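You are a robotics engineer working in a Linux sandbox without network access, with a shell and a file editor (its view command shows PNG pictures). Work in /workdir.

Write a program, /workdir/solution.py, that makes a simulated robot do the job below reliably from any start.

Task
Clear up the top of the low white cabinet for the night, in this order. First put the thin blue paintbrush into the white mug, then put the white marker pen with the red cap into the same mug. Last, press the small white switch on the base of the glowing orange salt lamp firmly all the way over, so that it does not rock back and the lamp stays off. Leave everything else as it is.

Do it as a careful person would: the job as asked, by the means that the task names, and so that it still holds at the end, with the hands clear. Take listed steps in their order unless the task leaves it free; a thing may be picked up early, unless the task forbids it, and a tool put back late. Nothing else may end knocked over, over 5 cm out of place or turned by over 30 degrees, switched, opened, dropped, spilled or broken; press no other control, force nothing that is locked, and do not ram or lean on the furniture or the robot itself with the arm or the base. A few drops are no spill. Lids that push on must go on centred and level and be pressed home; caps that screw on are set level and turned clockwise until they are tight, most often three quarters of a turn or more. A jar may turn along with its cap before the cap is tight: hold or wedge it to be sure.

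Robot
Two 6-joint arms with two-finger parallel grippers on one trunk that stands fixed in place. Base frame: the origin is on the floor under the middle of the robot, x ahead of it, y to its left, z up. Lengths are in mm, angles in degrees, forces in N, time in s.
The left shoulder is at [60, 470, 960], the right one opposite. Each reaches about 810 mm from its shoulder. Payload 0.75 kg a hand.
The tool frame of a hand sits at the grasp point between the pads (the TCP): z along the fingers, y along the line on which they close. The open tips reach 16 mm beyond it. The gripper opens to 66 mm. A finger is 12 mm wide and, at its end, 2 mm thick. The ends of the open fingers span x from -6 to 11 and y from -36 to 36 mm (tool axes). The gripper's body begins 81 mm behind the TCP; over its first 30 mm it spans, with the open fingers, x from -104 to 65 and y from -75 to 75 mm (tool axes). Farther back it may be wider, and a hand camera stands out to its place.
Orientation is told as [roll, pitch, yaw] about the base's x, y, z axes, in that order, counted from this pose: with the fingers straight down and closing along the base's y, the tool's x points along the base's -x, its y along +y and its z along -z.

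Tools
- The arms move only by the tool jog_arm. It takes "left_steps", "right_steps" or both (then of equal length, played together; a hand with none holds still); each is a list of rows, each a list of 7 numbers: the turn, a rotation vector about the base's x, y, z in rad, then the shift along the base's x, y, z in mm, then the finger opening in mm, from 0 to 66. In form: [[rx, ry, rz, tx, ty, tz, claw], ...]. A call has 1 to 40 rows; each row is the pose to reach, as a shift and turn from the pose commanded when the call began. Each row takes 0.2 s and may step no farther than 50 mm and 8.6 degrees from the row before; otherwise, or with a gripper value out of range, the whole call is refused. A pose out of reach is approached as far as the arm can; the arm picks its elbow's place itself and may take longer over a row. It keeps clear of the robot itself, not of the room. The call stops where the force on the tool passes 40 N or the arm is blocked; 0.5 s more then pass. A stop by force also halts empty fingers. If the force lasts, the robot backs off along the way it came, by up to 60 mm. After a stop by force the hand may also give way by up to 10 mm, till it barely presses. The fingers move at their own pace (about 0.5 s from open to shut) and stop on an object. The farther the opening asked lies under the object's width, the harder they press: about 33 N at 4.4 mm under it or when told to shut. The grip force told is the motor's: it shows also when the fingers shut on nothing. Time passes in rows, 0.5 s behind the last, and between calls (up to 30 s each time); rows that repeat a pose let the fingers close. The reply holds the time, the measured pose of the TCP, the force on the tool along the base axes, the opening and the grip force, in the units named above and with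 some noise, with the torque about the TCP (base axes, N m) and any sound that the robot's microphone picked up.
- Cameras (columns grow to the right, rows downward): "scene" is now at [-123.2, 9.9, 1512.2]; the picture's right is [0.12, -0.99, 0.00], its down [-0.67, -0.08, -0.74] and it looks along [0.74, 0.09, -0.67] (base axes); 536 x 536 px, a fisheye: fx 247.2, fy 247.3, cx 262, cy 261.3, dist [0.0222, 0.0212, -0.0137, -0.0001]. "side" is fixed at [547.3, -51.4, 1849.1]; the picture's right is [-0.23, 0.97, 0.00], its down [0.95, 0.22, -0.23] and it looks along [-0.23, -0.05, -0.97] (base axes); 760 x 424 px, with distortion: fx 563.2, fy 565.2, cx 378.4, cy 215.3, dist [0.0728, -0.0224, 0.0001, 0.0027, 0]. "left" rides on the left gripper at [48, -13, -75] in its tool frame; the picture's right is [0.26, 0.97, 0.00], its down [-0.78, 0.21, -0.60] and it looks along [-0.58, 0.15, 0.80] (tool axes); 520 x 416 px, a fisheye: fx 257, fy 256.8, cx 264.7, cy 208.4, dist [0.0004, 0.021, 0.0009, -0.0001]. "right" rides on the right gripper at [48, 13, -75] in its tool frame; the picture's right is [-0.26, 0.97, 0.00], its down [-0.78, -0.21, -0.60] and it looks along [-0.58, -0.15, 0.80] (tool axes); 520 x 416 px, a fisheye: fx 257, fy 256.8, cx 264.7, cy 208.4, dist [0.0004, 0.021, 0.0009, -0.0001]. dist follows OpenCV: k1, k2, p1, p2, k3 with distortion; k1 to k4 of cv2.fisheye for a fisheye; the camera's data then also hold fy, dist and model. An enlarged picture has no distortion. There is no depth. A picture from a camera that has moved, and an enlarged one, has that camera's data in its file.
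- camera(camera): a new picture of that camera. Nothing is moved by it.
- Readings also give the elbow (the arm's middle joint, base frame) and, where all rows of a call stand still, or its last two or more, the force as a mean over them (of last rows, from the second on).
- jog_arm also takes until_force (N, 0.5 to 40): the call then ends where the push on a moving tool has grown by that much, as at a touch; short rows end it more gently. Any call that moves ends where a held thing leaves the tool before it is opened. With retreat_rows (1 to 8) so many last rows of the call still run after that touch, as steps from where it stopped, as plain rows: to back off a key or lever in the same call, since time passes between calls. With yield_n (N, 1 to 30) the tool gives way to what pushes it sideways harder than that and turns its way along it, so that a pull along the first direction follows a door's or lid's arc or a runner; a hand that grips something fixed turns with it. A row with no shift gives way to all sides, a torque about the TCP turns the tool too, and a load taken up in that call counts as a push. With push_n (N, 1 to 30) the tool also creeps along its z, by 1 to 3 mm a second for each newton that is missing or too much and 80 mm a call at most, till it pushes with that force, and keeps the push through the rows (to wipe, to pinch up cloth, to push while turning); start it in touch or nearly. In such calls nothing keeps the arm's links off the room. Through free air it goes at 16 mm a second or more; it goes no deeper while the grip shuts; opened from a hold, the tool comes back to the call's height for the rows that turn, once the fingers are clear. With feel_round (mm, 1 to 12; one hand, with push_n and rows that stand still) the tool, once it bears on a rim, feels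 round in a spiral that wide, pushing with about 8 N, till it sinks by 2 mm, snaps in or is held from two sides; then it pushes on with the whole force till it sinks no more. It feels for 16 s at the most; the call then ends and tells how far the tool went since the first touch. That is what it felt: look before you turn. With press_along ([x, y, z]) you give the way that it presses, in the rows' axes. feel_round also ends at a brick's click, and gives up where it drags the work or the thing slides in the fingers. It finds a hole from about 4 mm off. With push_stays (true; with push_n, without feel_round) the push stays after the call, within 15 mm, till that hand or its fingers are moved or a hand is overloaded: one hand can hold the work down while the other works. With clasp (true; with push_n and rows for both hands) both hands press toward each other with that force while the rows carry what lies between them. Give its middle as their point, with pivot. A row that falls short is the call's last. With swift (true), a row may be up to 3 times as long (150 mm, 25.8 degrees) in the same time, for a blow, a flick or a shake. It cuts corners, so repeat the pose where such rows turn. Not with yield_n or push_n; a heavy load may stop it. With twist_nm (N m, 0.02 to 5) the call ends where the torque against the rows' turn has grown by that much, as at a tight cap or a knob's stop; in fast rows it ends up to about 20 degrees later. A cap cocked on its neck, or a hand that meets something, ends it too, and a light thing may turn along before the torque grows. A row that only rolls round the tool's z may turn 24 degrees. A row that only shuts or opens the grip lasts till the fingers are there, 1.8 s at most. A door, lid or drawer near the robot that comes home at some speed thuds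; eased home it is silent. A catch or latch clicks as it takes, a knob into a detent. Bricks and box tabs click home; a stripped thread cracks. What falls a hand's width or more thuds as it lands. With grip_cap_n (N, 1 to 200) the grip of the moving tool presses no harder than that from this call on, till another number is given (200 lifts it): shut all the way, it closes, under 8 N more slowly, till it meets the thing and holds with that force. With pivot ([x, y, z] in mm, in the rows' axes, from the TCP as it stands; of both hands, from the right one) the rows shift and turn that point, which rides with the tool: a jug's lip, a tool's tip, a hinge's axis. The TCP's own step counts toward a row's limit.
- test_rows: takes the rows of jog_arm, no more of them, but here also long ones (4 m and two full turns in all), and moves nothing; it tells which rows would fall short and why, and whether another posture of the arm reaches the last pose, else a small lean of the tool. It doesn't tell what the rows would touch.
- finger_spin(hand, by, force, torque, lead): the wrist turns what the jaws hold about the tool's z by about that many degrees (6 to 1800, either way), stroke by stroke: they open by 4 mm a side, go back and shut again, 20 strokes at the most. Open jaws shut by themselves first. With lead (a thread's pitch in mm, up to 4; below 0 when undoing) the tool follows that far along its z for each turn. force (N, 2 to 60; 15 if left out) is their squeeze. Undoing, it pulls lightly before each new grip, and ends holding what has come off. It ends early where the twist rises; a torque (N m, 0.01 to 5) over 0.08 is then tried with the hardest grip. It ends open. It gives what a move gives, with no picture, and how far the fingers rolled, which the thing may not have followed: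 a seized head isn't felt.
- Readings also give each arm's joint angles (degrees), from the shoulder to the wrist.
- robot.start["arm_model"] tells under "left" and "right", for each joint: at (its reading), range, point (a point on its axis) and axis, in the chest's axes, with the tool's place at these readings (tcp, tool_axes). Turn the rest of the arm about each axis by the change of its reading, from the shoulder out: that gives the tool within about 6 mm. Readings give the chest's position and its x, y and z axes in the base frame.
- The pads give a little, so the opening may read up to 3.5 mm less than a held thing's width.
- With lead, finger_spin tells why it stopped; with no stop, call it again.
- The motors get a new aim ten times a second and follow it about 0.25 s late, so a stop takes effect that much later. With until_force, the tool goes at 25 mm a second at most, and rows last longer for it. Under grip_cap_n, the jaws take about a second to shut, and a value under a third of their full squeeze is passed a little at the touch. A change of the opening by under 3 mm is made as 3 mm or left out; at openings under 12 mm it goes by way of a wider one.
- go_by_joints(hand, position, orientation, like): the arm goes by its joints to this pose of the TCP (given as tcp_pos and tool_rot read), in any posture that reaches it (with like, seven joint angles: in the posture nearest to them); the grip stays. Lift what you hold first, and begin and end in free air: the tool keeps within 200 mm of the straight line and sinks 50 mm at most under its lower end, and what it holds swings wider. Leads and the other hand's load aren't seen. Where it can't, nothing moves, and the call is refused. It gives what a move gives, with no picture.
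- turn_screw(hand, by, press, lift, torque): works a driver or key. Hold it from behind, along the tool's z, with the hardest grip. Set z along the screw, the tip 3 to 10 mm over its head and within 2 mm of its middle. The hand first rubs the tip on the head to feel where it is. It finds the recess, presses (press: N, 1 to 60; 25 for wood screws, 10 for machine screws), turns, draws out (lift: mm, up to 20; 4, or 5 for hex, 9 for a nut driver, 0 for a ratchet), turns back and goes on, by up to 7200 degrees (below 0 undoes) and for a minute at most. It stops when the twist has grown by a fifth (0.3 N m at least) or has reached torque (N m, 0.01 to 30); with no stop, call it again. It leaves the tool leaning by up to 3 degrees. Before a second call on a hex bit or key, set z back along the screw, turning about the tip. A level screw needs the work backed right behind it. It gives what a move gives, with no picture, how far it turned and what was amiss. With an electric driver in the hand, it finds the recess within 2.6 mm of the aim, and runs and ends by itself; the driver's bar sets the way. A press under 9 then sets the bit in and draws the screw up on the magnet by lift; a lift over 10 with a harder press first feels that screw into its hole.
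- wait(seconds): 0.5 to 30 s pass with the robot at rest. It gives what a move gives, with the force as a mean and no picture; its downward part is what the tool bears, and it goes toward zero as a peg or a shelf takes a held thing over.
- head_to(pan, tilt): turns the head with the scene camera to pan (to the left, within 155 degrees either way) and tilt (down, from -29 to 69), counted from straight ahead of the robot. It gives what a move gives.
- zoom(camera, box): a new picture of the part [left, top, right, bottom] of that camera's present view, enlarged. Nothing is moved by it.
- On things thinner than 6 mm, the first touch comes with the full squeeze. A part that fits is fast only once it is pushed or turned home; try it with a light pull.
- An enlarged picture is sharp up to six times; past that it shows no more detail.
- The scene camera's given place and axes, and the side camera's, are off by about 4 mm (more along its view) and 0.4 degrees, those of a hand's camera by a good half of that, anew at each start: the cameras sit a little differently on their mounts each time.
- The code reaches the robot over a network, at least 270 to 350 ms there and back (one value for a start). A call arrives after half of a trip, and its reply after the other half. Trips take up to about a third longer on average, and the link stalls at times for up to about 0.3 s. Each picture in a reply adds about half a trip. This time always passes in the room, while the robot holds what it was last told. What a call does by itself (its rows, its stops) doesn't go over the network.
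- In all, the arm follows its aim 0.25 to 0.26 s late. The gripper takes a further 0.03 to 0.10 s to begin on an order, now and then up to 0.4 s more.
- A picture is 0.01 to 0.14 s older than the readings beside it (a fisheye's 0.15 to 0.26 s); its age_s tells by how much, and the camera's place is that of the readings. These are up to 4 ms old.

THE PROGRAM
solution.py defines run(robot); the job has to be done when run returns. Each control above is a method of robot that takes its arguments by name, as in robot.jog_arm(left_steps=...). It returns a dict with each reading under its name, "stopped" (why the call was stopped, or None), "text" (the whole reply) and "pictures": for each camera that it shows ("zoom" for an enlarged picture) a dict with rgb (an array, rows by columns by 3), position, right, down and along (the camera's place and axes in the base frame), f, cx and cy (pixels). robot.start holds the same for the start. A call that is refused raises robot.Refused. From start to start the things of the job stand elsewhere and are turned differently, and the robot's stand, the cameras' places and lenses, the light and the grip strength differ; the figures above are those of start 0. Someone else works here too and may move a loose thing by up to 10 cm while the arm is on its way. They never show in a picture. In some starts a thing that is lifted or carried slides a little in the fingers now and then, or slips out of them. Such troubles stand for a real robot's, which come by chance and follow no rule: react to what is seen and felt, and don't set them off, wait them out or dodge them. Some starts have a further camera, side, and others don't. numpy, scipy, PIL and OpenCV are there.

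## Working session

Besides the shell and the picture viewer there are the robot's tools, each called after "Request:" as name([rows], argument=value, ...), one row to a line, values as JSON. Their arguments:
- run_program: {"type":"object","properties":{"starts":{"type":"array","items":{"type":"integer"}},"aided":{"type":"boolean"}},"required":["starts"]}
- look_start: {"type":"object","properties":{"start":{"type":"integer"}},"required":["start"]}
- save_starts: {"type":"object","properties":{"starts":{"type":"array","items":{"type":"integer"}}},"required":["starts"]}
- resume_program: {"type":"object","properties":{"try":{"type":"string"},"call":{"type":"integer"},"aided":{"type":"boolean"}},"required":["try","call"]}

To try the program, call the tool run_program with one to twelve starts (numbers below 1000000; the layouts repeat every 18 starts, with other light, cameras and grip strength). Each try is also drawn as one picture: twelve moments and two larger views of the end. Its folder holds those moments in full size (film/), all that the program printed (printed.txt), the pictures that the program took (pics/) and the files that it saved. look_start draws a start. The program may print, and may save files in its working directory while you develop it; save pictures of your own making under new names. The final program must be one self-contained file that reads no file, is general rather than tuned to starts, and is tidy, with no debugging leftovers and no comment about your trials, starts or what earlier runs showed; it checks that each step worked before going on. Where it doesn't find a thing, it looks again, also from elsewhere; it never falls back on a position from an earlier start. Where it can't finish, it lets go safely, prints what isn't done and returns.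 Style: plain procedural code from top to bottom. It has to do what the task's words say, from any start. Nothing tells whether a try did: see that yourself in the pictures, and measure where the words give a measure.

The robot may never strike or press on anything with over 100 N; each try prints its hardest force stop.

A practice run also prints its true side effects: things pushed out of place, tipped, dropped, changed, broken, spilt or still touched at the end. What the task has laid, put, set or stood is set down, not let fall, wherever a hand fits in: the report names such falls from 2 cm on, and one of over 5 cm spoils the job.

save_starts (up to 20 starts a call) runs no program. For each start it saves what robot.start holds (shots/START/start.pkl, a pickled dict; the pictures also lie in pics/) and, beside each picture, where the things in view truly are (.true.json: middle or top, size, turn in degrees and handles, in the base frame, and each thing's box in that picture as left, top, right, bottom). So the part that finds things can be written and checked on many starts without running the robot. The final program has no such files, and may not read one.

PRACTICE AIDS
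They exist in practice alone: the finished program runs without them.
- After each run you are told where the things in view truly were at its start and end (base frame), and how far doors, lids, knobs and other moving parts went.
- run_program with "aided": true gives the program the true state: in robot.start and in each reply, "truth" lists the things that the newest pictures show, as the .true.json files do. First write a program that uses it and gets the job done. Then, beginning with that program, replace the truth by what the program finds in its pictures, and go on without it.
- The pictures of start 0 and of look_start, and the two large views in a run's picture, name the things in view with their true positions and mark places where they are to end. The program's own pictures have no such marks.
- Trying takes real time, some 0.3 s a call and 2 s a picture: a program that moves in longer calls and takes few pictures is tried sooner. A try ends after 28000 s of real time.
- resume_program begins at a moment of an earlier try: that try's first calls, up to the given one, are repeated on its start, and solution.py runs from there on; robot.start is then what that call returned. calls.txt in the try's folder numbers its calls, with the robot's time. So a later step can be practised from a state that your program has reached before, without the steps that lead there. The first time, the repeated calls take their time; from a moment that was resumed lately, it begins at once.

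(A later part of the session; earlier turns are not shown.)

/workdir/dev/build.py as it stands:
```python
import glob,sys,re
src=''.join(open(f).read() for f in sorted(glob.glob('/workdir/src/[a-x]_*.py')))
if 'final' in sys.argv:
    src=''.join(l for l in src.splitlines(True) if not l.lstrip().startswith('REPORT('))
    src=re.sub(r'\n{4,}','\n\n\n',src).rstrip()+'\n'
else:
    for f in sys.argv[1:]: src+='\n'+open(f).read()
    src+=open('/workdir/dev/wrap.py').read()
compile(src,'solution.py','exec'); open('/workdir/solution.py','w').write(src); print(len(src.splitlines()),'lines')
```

```bash
cd /workdir && wc -l src/*.py && python3 dev/build.py
```

```text
   50 src/a_head.py
   76 src/b_geom.py
  318 src/c_vision.py
   80 src/d_arm.py
  275 src/e_plan.py
  121 src/f_move.py
  115 src/g_look.py
  185 src/h_steps.py
   25 src/i_run.py
 1245 total
1299 lines
```

```bash
cd /workdir && cat src/a_head.py src/b_geom.py src/c_vision.py
```

```text
"""Put the paintbrush and then the marker into the mug, and switch the salt lamp off.

The head camera surveys the cabinet top, and the hand cameras guide the fingers.  A pen that no
single arm can take to the mug is first laid down where the other arm reaches it.
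Lengths are in mm, angles in degrees, and places in the base frame unless said otherwise.
"""
import cv2
import numpy as np
from scipy.spatial.transform import Rotation

# The things.  A rod runs from its tail (handle end, end plug) to its head (bristles, cap).
TOP_Z, TOP_HALF = 740.0, np.array([200.0, 455.0])
SILL_X, SIDE_WALL_Y = 165.0, -640.0
MUG_OUTER, MUG_INNER, MUG_FLOOR, MUG_RIM = 39.0, 35.0, 747.0, 835.0
LAMP_BASE, LAMP_TOP, TALL_TOP = 70.0, 945.0, 990.0
KNOB_OUT, KNOB_TRAVEL, TAB_Z = 80.0, 10.0, 760.0
RODS = {
    "brush": {"length": 225.0, "radius": 4.7, "colour": "blue",
              "parts": [(4, 164, "blue"), (168, 195, "pale")],
              "shape": ([0, 60, 120, 165, 225], [1.5, 3.6, 4.7, 3.6, 3.0]),
              "opening": 26.0, "lean": 22.0, "grip_from_top": 76.0, "lower_ends": [-1], "top-heavy": 0.4},
    "marker": {"length": 135.0, "radius": 9.0, "colour": "red",
               "parts": [(1, 8, "red"), (12, 82, "pale"), (90, 134, "red")],
               "shape": ([0, 84, 90, 135], [8.0, 8.0, 9.0, 8.5]),
               "opening": 38.0, "lean": 8.0, "grip_from_top": 22.0, "lower_ends": [-1, 1], "top-heavy": 0.0},
}

# The robot.
SIDE = {"left": -1, "right": 1}
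UPPER_ARM, FOREARM, HAND, ELBOW_BEND = 306.0, 300.0, 199.7, 11.3
JOINT_LOW = np.array([-175.0, -104, 18, -175, 5, -175])
JOINT_HIGH = np.array([175.0, 70, 178, 175, 118, 175])
JOINT_LAG = np.array([0.2, 1.0, 0.4, 0.15, 0.25, 0.1])
PLATE_MIDDLE, PLATE_HALF = np.array([-35.0, 0, 813]), np.array([205.0, 600, 20])
TIP_Z, TIP_HALF_WIDTH, FULL_OPENING = 16.0, 6.0, 66.0
FINGERS_DOWN = np.diag([-1.0, 1, -1])
UP = np.array([0.0, 0, 1])

# The work.
STEPS = {"brush": "put the paintbrush into the mug", "marker": "put the marker into the mug", "switch": "switch the lamp off"}
HOVER, LIFT, MUG_GAP, SEEN_LENGTH, DEPTH_DOUBT, TRAVEL_ROOM = 60.0, 40.0, 32.0, 65.0, 11.0, 20.0
RELAY_RISK, MOST_RISK, TRIES = 0.3, 3.0, 12
SWITCH_OPENING, HEAD_TILT, HIGH_Z = 24.0, 48.0, 1090.0
RNG = np.random.default_rng(0)


class Trouble(Exception):
    """A step did not work as planned."""


# ---------------------------------------------------------------- geometry

def unit(v):
    return v / np.linalg.norm(v, axis=-1, keepdims=True)


def xyz(x, y, z):
    return np.stack(np.broadcast_arrays(x, y, z), -1).astype(float)


def heading(angle):
    return xyz(np.cos(np.radians(angle)), np.sin(np.radians(angle)), 0)


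def grid(*axes):
    """All combinations of the values, one flat array for each axis."""
    return [a.ravel() for a in np.meshgrid(*axes, indexing="ij")]


def ramp(value, zero, one):
    return np.clip((value - zero) / (one - zero), 0, 1)


def turn_z(angle):
    return np.stack([heading(angle), heading(angle + 90), np.broadcast_to(UP, np.shape(angle) + (3,))], -1)


def turn_y(angle):
    return turn_z(angle)[..., [1, 2, 0], :][..., [1, 2, 0]]


def turned(rotation, vector):
    return (rotation @ vector[..., None])[..., 0]


def frame(first, second):
    """Axes whose first lies along `first` and whose second lies as near to `second` as it can."""
    first, third = np.broadcast_arrays(unit(first), unit(np.cross(first, second)))
    return np.stack([first, np.cross(third, first), third], -1)


def placed(poses, points):
    """The points of a thing that stands at each of the poses (x, y, yaw)."""
    return points @ np.swapaxes(turn_z(poses[..., 2]), -1, -2) + (poses * [1, 1, 0])[..., None, :]


def segment_distances(points, starts, ends):
    """The distance of every point from every segment."""
    flat = (points.reshape(-1, 3) - starts[0]).astype(np.float32)
    along, starts = (ends - starts).astype(np.float32), (starts - starts[0]).astype(np.float32)
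    reach, length = flat @ along.T - (starts * along).sum(1), (along ** 2).sum(1)
    share = np.clip(reach / length, 0, 1)
    square = (flat ** 2).sum(1)[:, None] - 2 * flat @ starts.T + (starts ** 2).sum(1) + share * (share * length - 2 * reach)
    return np.sqrt(np.maximum(square, 0)).reshape(points.shape[:-1] + (-1,))


def angle_between(first, second):
    return np.degrees(np.arccos(np.clip(first @ second, -1, 1)))


def maximise(score, guesses, jitter, rounds=20):
    """Differential evolution from a cloud of guesses: the best one and its score."""
    scores = np.concatenate([score(guesses[k:k + 1000]) for k in range(0, len(guesses), 1000)])
    for k in range(rounds):
        keep = np.argsort(-scores)[:25]
        guesses, scores = guesses[keep], scores[keep]
        parent, plus, minus = guesses[RNG.integers(len(keep), size=(3, 100))]
        young = parent + 0.6 * (plus - minus) + 0.9 ** k * np.multiply(jitter, RNG.normal(size=parent.shape))
        guesses, scores = np.vstack([guesses, young]), np.concatenate([scores, score(young)])
    return guesses[np.argmax(scores)], scores.max()


def cloud(middle, spread, count=1000):
    return middle + np.multiply(spread, RNG.normal(size=(count, len(middle))))


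# ---------------------------------------------------------------- pictures

def camera_axes(pic):
    return np.column_stack([pic["right"], pic["down"], pic["along"]])


def fisheye_radius(pic, angle):
    return angle * (1 + sum(k * angle ** (2 * n + 2) for n, k in enumerate(pic["dist"])))


def project(pic, points):
    x, y, z = np.moveaxis((points - pic["position"]) @ camera_axes(pic), -1, 0)
    if pic.get("model") == "fisheye":
        radius = np.hypot(x, y) + 1e-9
        scale = fisheye_radius(pic, np.minimum(np.arctan2(radius, z), 1.3)) / radius
    else:
        scale = 1 / np.maximum(z, 1e-3)
    return np.stack([pic["cx"] + pic["f"] * scale * x, pic["cy"] + pic.get("fy", pic["f"]) * scale * y], -1)


def pixel_rays(pic, columns, rows):
    x, y = (columns - pic["cx"]) / pic["f"], (rows - pic["cy"]) / pic.get("fy", pic["f"])
    z = 1.0
    if pic.get("model") == "fisheye":
        radius, angles = np.hypot(x, y) + 1e-9, np.linspace(0, 1.3, 100)
        z = radius / np.tan(np.interp(radius, fisheye_radius(pic, angles), angles))
    return xyz(x, y, z) @ camera_axes(pic).T


def at_height(pic, rays, z):
    return pic["position"] + rays * ((z - pic["position"][2]) / np.minimum(rays[..., 2:], -1e-3))


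def seen(pic, mask, points):
    """The mask's value where each point lies in the picture, and 0 outside it."""
    pixels = project(pic, points).astype(np.float32)
    flat = pixels.reshape(-1, pixels.shape[-2], 2)
    return cv2.remap(mask, flat, None, cv2.INTER_LINEAR).reshape(points.shape[:-1])


def with_masks(pic):
    """Add soft colour masks, with colour cast and brightness taken from the wooden top."""
    red, green, blue = cv2.split(cv2.GaussianBlur(pic["rgb"].astype(np.float32), (0, 0), 0.8) + 6)
    rg, gb, light = np.log(red / green), np.log(green / blue), np.log((red + green + blue) / 3)
    wood = (abs(rg - 0.15) < 0.1) & (abs(gb - 0.22) < 0.12) & (light > 4.2)
    if wood.mean() > 0.03:
        rg -= np.clip(np.median(rg[wood]) - 0.15, -0.06, 0.06)
        gb -= np.clip(np.median(gb[wood]) - 0.22, -0.06, 0.06)
        light -= np.median(light[wood])
    else:
        light -= np.float32(np.percentile(light, 75))
    lit = ramp(light, -0.95, -0.6)
    masks = {"light": light,
             "blue": ramp(gb, -0.06, -0.18) * ramp(rg, 0.35, 0.25) * ramp(light, -1.7, -1.3),
             "red": ramp(rg - gb, 0.3, 0.5) * ramp(light, -1.5, -1.1),
             "pale": ramp(abs(rg) + abs(gb), 0.27, 0.15) * lit,
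             "grey": ramp(abs(rg) + abs(gb), 0.4, 0.15),
             "wood": ramp(rg + gb, 0.2, 0.3) * ramp(gb, 0.08, 0.14) * ramp(rg, 0.0, 0.06) * ramp(rg, 0.33, 0.27) * lit,
             "glow": ramp(rg + gb, 0.45, 0.55) * ramp(rg, 0.22, 0.3) * ramp(light, 0.1, 0.25)}
    masks["brown"] = ramp(rg, 0.2, 0.3) * ramp(light, -0.15, -0.35) * (1 - masks["red"])
    masks["dark"] = (1 - lit) * (1 - np.maximum(masks["blue"], masks["red"]))
    for name in ("blue", "red", "pale"):
        masks[name + " match"] = 2 * masks[name] + masks["dark"] - 1
    return {**pic, **masks}


def stitched(pics):
    """One picture made of enlarged ones that were taken from the same place."""
    first = pics[0]
    corners = np.vstack([project(first, first["position"] + 1000 * pixel_rays(p, *grid([0, p["rgb"].shape[1]], [0, p["rgb"].shape[0]])))
                         for p in pics])
    low, size = corners.min(0), np.ptp(corners, axis=0).astype(int)
    whole = {**first, "cx": first["cx"] - low[0], "cy": first["cy"] - low[1], "rgb": np.zeros((size[1], size[0], 3), np.uint8)}
    points = whole["position"] + 1000 * pixel_rays(whole, *np.meshgrid(np.arange(size[0]), np.arange(size[1])))
    for pic in pics:
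        inside = seen(pic, np.ones(pic["rgb"].shape[:2], np.float32), points) > 0.999
        whole["rgb"][inside] = cv2.remap(pic["rgb"], project(pic, points).astype(np.float32), None, cv2.INTER_LINEAR)[inside]
    return whole


# ---------------------------------------------------------------- finding things

def find_glow(pic):
    """Roughly where the lit lamp stands, or None."""
    count, _, stats, middles = cv2.connectedComponentsWithStats((pic["glow"] > 0.5).astype(np.uint8))
    if count < 2 or stats[1:, 4].max() < (pic["f"] / 16) ** 2:
        return None
    return at_height(pic, pixel_rays(pic, *middles[1 + np.argmax(stats[1:, 4])]), TOP_Z + 105)


def find_top(pic, guesses):
    """The cabinet top's pose (x, y, yaw), with its x axis toward the wall."""
    def outline(margin):
        x, y = TOP_HALF + margin
        steps = np.linspace(-1, 1, 25)
        return np.vstack([xyz(x, y * steps, TOP_Z), xyz(-x, y * steps, TOP_Z - 20),
                          xyz(x * steps, y, TOP_Z), xyz(x * steps, -y, TOP_Z)])
    inner = np.vstack([outline(-margin) for margin in (4, 12, 40, 100)])
    outer = np.vstack([outline(margin) for margin in (4, 12, 30)])

    def score(poses):
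        return seen(pic, pic["wood"], placed(poses, inner)).mean(-1) - 0.7 * seen(pic, pic["wood"], placed(poses, outer)).mean(-1)
    top, fit = maximise(score, guesses, [8, 8, 1.5])
    if heading(top[2])[:2] @ top[:2] < 0:
        top[2] += 180
    return top if fit > 0.35 else None


def edge_room(top, points):
    """How far inside the cabinet top's outline each point lies."""
    return (TOP_HALF - abs((points - top * [1, 1, 0]) @ turn_z(top[2]))[..., :2]).min(-1)


def top_cells(top, step):
    x, y = grid(*[np.arange(25 - half, half - 24, step) for half in TOP_HALF])
    return placed(top, xyz(x, y, TOP_Z))


def switch_score(pic, poses):
    """Fit of the lamp's base, the tab on it and the knob.

    A pose holds the tab's x, y and outward yaw, how much too high it seems, and the knob's offset on the tab.
    """
    def mean(mask, points, slide=0):
        offset = poses[:, 3:4] * UP + slide * poses[:, 4:5] * heading(poses[:, 2] + 90)
        return seen(pic, mask, placed(poses[:, :3], points) + offset[:, None]).mean(-1)
    x, y = grid([-6.5, -3, 0, 3, 6.5], [-4.5, -2, 2, 4.5])
    knob = np.vstack([xyz(x, y, TAB_Z + 8), xyz(8, y[:4], TAB_Z + 1.5)])
    beside = np.vstack([xyz(x, 8 * np.sign(y), TAB_Z + 8), xyz(-10.5, y, TAB_Z + 8), xyz(10.5, y, TAB_Z)])
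    tab = xyz(13, *grid([-13, -6, 0, 6, 13], [TOP_Z + 4, TOP_Z + 11, TOP_Z + 17]))
    around = np.vstack([xyz(17, np.linspace(-15, 15, 7), TOP_Z), xyz(*grid([6, 12], [-19, -17, 17, 19]), TOP_Z)])
    arc = heading(np.array([-65, -55, -45, -35, -25, 25, 35, 45, 55, 65]))
    base, beyond = (xyz(-KNOB_OUT, 0, TOP_Z + z) + arc * radius for z, radius in ((5, LAMP_BASE), (0, LAMP_BASE + 5)))
    return (0.5 * (mean(pic["grey"], knob, 1) - mean(pic["grey"], beside, 1))
            + 0.25 * (mean(pic["brown"], tab) - mean(pic["brown"], around) + mean(pic["brown"], base) - mean(pic["brown"], beyond))
            - 0.01 * (poses[:, 3] / 6) ** 2 - 0.05 * np.maximum(abs(poses[:, 4]) - KNOB_TRAVEL / 2, 0))


def find_switch(pic, lamp, outward, slack=0.0):
    """The switch's pose on the lamp that stands about there, or None.  Slack allows for a hand camera's doubtful height."""
    guesses = cloud([*lamp[:2], outward, 0, 0], [15, 15, 5, 5 * slack, 4], 12000)
    guesses[:, :2] += KNOB_OUT * heading(guesses[:, 2])[:, :2]
    pose, fit = maximise(lambda poses: switch_score(pic, poses), guesses, [1.5, 1.5, 2, slack, 1.5], 35)
    REPORT("switch", pose, round(fit, 2))
    return pose if fit > 0.45 else None


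def find_mug(pic, places):
    """The middle of the mug's rim, or None: a bright ring over a pale body."""
    ring = heading(np.arange(0, 360, 10))
    body = np.vstack([ring[::3] * 30 + z * UP for z in (TOP_Z + 8, TOP_Z + 50, MUG_RIM)])

    def score(spots):
        spots = xyz(*spots.T, 0)[:, None]
        inner, rim, outer = (seen(pic, pic["light"], spots + ring * r + MUG_RIM * UP) for r in (32, 37, 42))
        ridge = np.clip(np.minimum(rim - inner, rim - outer) + 0.03, -0.1, 0.12).mean(-1) / 0.12
        return 0.7 * ridge + 0.3 * seen(pic, pic["pale"] + pic["dark"] / 2, spots + body).mean(-1)
    places = places * [1, 1, 0]
    pale = np.concatenate([seen(pic, pic["pale"], part[:, None] + body).mean(-1) for part in np.array_split(places, 10)])
    if not (pale > 0.4).any():
        return None
    spot, fit = maximise(score, places[pale > 0.4, :2], [2, 2])
    REPORT("mug fit", round(fit, 2))
    return xyz(*spot, MUG_RIM) if fit > 0.55 else None


def find_handle(pic, mug):
    """Spots round the mug where its handle may be, as far as the picture can tell."""
    ways = heading(np.arange(0, 360, 20))
    out, z = np.array([[50, 58, 66, 71, 68, 60, 50], [823, 822, 814, 797, 778, 767, 762]])
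    hidden = seen(pic, 1 - pic["wood"], mug * [1, 1, 0] + ways[:, None] * out[:, None] + z[:, None] * UP).mean(-1)
    return mug + 62 * ways[hidden > 0.75]


def lamp_middle(tab):
    return tab * [1, 1, 0] - KNOB_OUT * heading(tab[2])


def find_tall_things(pic, top, mug, tab):
    """Spots where something tall, other than the mug and the lamp, may stand and hide the wood."""
    cells = top_cells(top, 10)
    hidden = np.clip(1 - pic["wood"] - pic["dark"] - pic["glow"] - pic["brown"], 0, 1)
    column = heading(np.arange(0, 360, 60)) * 18 + np.arange(10, 170, 25)[:, None, None] * UP
    cells = cells[seen(pic, hidden, cells[:, None, None] + column).mean(-1).min(-1) > 0.6]
    for place in (mug, lamp_middle(tab)):
        cells = cells[np.linalg.norm((cells - place)[:, :2], axis=1) > 105]
    spots = []
    while len(cells):
        spots.append(cells[np.argmin(np.linalg.norm(cells - pic["position"], axis=1))])
        cells = cells[np.linalg.norm(cells - spots[-1], axis=1) > 35]
    return np.reshape(spots, (-1, 3))


def behind_mug(pic, mug, points):
    """Whether the mug's wall hides each point."""
    entry, last = (at_height(pic, points - pic["position"], MUG_RIM) - mug)[..., :2], (points - mug)[..., :2]
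    share = np.clip((entry * (entry - last)).sum(-1) / (((entry - last) ** 2).sum(-1) + 1e-9), 0, 1)
    nearest = np.linalg.norm(entry + share[..., None] * (last - entry), axis=-1)
    farthest = np.maximum(np.linalg.norm(entry, axis=-1), np.linalg.norm(last, axis=-1))
    return (points[..., 2] < MUG_RIM) & (nearest < MUG_OUTER) & (farthest > MUG_INNER)


def rod_score(pic, kind, rods, mug=None, span=(0, np.inf)):
    """Fit of each rod (middle and axis, six numbers) to the picture: 1 at best, 0 where it is out of sight.

    Only the span counts, which is measured from the tail.  What the mug hides must not show, and what is in or
    just over the mug may be hidden by the other rod.
    """
    rod, middle, axis = RODS[kind], rods[:, None, :3], unit(rods[:, None, 3:])
    across = unit(np.cross(axis, middle - pic["position"]))
    colour, total, weight = pic[rod["colour"]], 0.0, 0.0

    def mean(mask, stations, widths, if_hidden=0):
        station, width = grid(stations, widths)
        offset = width * np.interp(station, *rod["shape"]) + np.sign(width) * (abs(width) > 1)
        points = middle + (station - rod["length"] / 2)[:, None] * axis + offset[:, None] * across
        values = seen(pic, mask, points)
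        if mug is not None:
            values = np.where(np.linalg.norm(points - mug, axis=-1) < 60, np.maximum(values, 0), values)
            values = np.where(behind_mug(pic, mug, points), if_hidden * np.maximum(values, 0), values)
        return values.mean(-1)
    for start, end, name in rod["parts"]:
        first, last = max(start, span[0]), min(end, span[1])
        if first >= last:
            continue
        stations = np.linspace(first, last, int(last - first) // 8 + 2)
        if name == "pale":
            total = total + 6 * (mean(pic["pale match"], stations, [-0.6, 0, 0.6]) - mean(colour, stations, [0]))
            weight += 6
        else:
            match = mean(pic[name + " match"], stations, [-0.6, 0, 0.6], -1) - mean(colour, stations, [-1.3, 1.3])
            ends = [station for station, cut in ((start - 5, first > start), (end + 5, last < end)) if not cut]
            total = total + (len(stations) + 3) * match - 3 * mean(colour, ends, [0])
            weight += len(stations) + 3
    return total / weight


def find_lying(pic, kind, top, mug, slack=0.0, expected=None):
    """The rod as it lies on the top, and the fit.  Slack allows for a hand camera's doubtful height and tilt."""
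    rod = RODS[kind]
    level = TOP_Z + rod["radius"]
    rows, columns = np.nonzero(pic[rod["colour"]] > 0.6)
    points = at_height(pic, pixel_rays(pic, columns, rows), level)
    points = points[edge_room(top, points) > -40]
    if len(points) < 20:
        return None, 0.0
    first, second = points[RNG.integers(len(points), size=(2, 4000))]
    axes = unit(second - first + cloud(np.zeros(3), [0.1, 0.1, 0], len(first)))
    guesses = np.hstack([first + axes * RNG.uniform(-0.5, 0.5, (len(first), 1)) * rod["length"], axes])

    def score(rods):
        return (rod_score(pic, kind, rods, mug) - 0.02 * (((rods[:, 2] - level) / 4) ** 2 + (unit(rods[:, 3:])[:, 2] / 0.06) ** 2)
                + np.minimum(edge_room(top, rods[:, :3]) + 20, 0) / 50)
    jitter = [2, 2, 2 * slack, 0.02, 0.02, 0.02 * slack]
    best, fit = maximise(score, guesses, jitter, 30)
    if expected is not None:
        near, near_fit = maximise(score, cloud(expected, [10, 10, 2, 0.06, 0.06, 0.02], 2000), jitter, 30)
        best, fit = (near, near_fit) if near_fit > fit - 0.08 else (best, fit)
    return np.append(best[:3], unit(best[3:])), fit


def find_standing(pic, kind, mug):
    """The rod as it stands in the mug, where it most likely leans from wall to wall, and the fit."""
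    room = MUG_INNER - RODS[kind]["radius"]

    def rods_from(spots, end):
        spots = spots.reshape(-1, 2, 2)
        spots = spots * np.minimum(1, (room + 4) / np.linalg.norm(spots, axis=-1, keepdims=True))
        foot = xyz(*(mug[:2] + spots[:, 0]).T, MUG_FLOOR)
        rising = unit(xyz(*(mug[:2] + spots[:, 1]).T, MUG_RIM) - foot)
        return np.hstack([foot + rising * RODS[kind]["length"] / 2, -end * rising])

    def score(rods):
        slant = np.hypot(rods[:, 3], rods[:, 4]) / abs(rods[:, 5]) * (MUG_RIM - MUG_FLOOR) / (2 * room)
        return rod_score(pic, kind, rods, mug) + RODS[kind]["top-heavy"] * (np.minimum(slant, 1) - 1)
    fits = []
    for end in (-1, 1):
        spots, fit = maximise(lambda s: score(rods_from(s, end)), cloud(np.zeros(4), room, 3000), 2)
        fits.append((rods_from(spots, end)[0], fit))
    return max(fits, key=lambda pair: pair[1])


def find_held(pic, kind, hold, end, place, axes):
    """The line of sight to the held rod's lower tip, the hold as the rod has turned in the fingers, and the fit."""
    length, pads = RODS[kind]["length"], TIP_Z * UP
    span = (0, SEEN_LENGTH) if end < 0 else (length - SEEN_LENGTH, length)

    def holds_from(errors):
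        pivot = turn_y(7 * errors[:, 0])
        return np.hstack([pads + turned(pivot, hold[:3] - pads), turned(pivot, hold[3:])])

    def rods_from(errors):
        tilt = Rotation.from_rotvec(np.radians(3 * errors[:, 4:])).as_matrix()
        return carried(holds_from(errors), place + 10 * errors[:, 1:4], tilt @ axes)

    def score(errors):
        doubt = 2 * np.log1p(errors[:, 0] ** 2 / 2) + (errors[:, 1:] ** 2).sum(-1)
        return rod_score(pic, kind, rods_from(errors), span=span) - 0.01 * doubt
    errors, fit = max((maximise(score, cloud(np.zeros(7), [spread] + 6 * [1.3], 8000), 0.15, 40) for spread in (1, 1.5, 2.5, 4)),
                      key=lambda pair: pair[1])
    REPORT("    held errors", errors * [7, 10, 10, 10, 3, 3, 3], MARK("held", pic, rod_points(kind, rods_from(errors[None])[0], 10), rod_points(kind, carried(hold, place, axes), 10)))
    return lower_tip(kind, rods_from(errors[None])[0], end) - pic["position"], holds_from(errors[None])[0], fit


def place_on_sight(pic, sight, expected):
    """The likeliest place on a line of sight: what shows higher up than expected is partly higher, partly farther off."""
    farther = (at_height(pic, sight, expected[2]) - expected) @ unit(sight * [1, 1, 0])
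    return at_height(pic, sight, expected[2] + np.clip(0.35 * farther + 3, -12, 15))


def shows_before_mug(pic, kind, mug):
    """Whether the rod's colour shows in front of the mug's wall, where a rod that is inside is hidden."""
    rows, columns = np.nonzero(pic[RODS[kind]["colour"]] > 0.6)
    toward = unit((pic["position"] - mug) * [1, 1, 0])
    near, across, _ = ((at_height(pic, pixel_rays(pic, columns, rows), MUG_RIM) - mug) @ frame(toward, np.cross(UP, toward))).T
    return np.count_nonzero((np.hypot(near, across) > MUG_OUTER + 3) & (near > 15) & (near < 130) & (abs(across) < 60)) > 20
```

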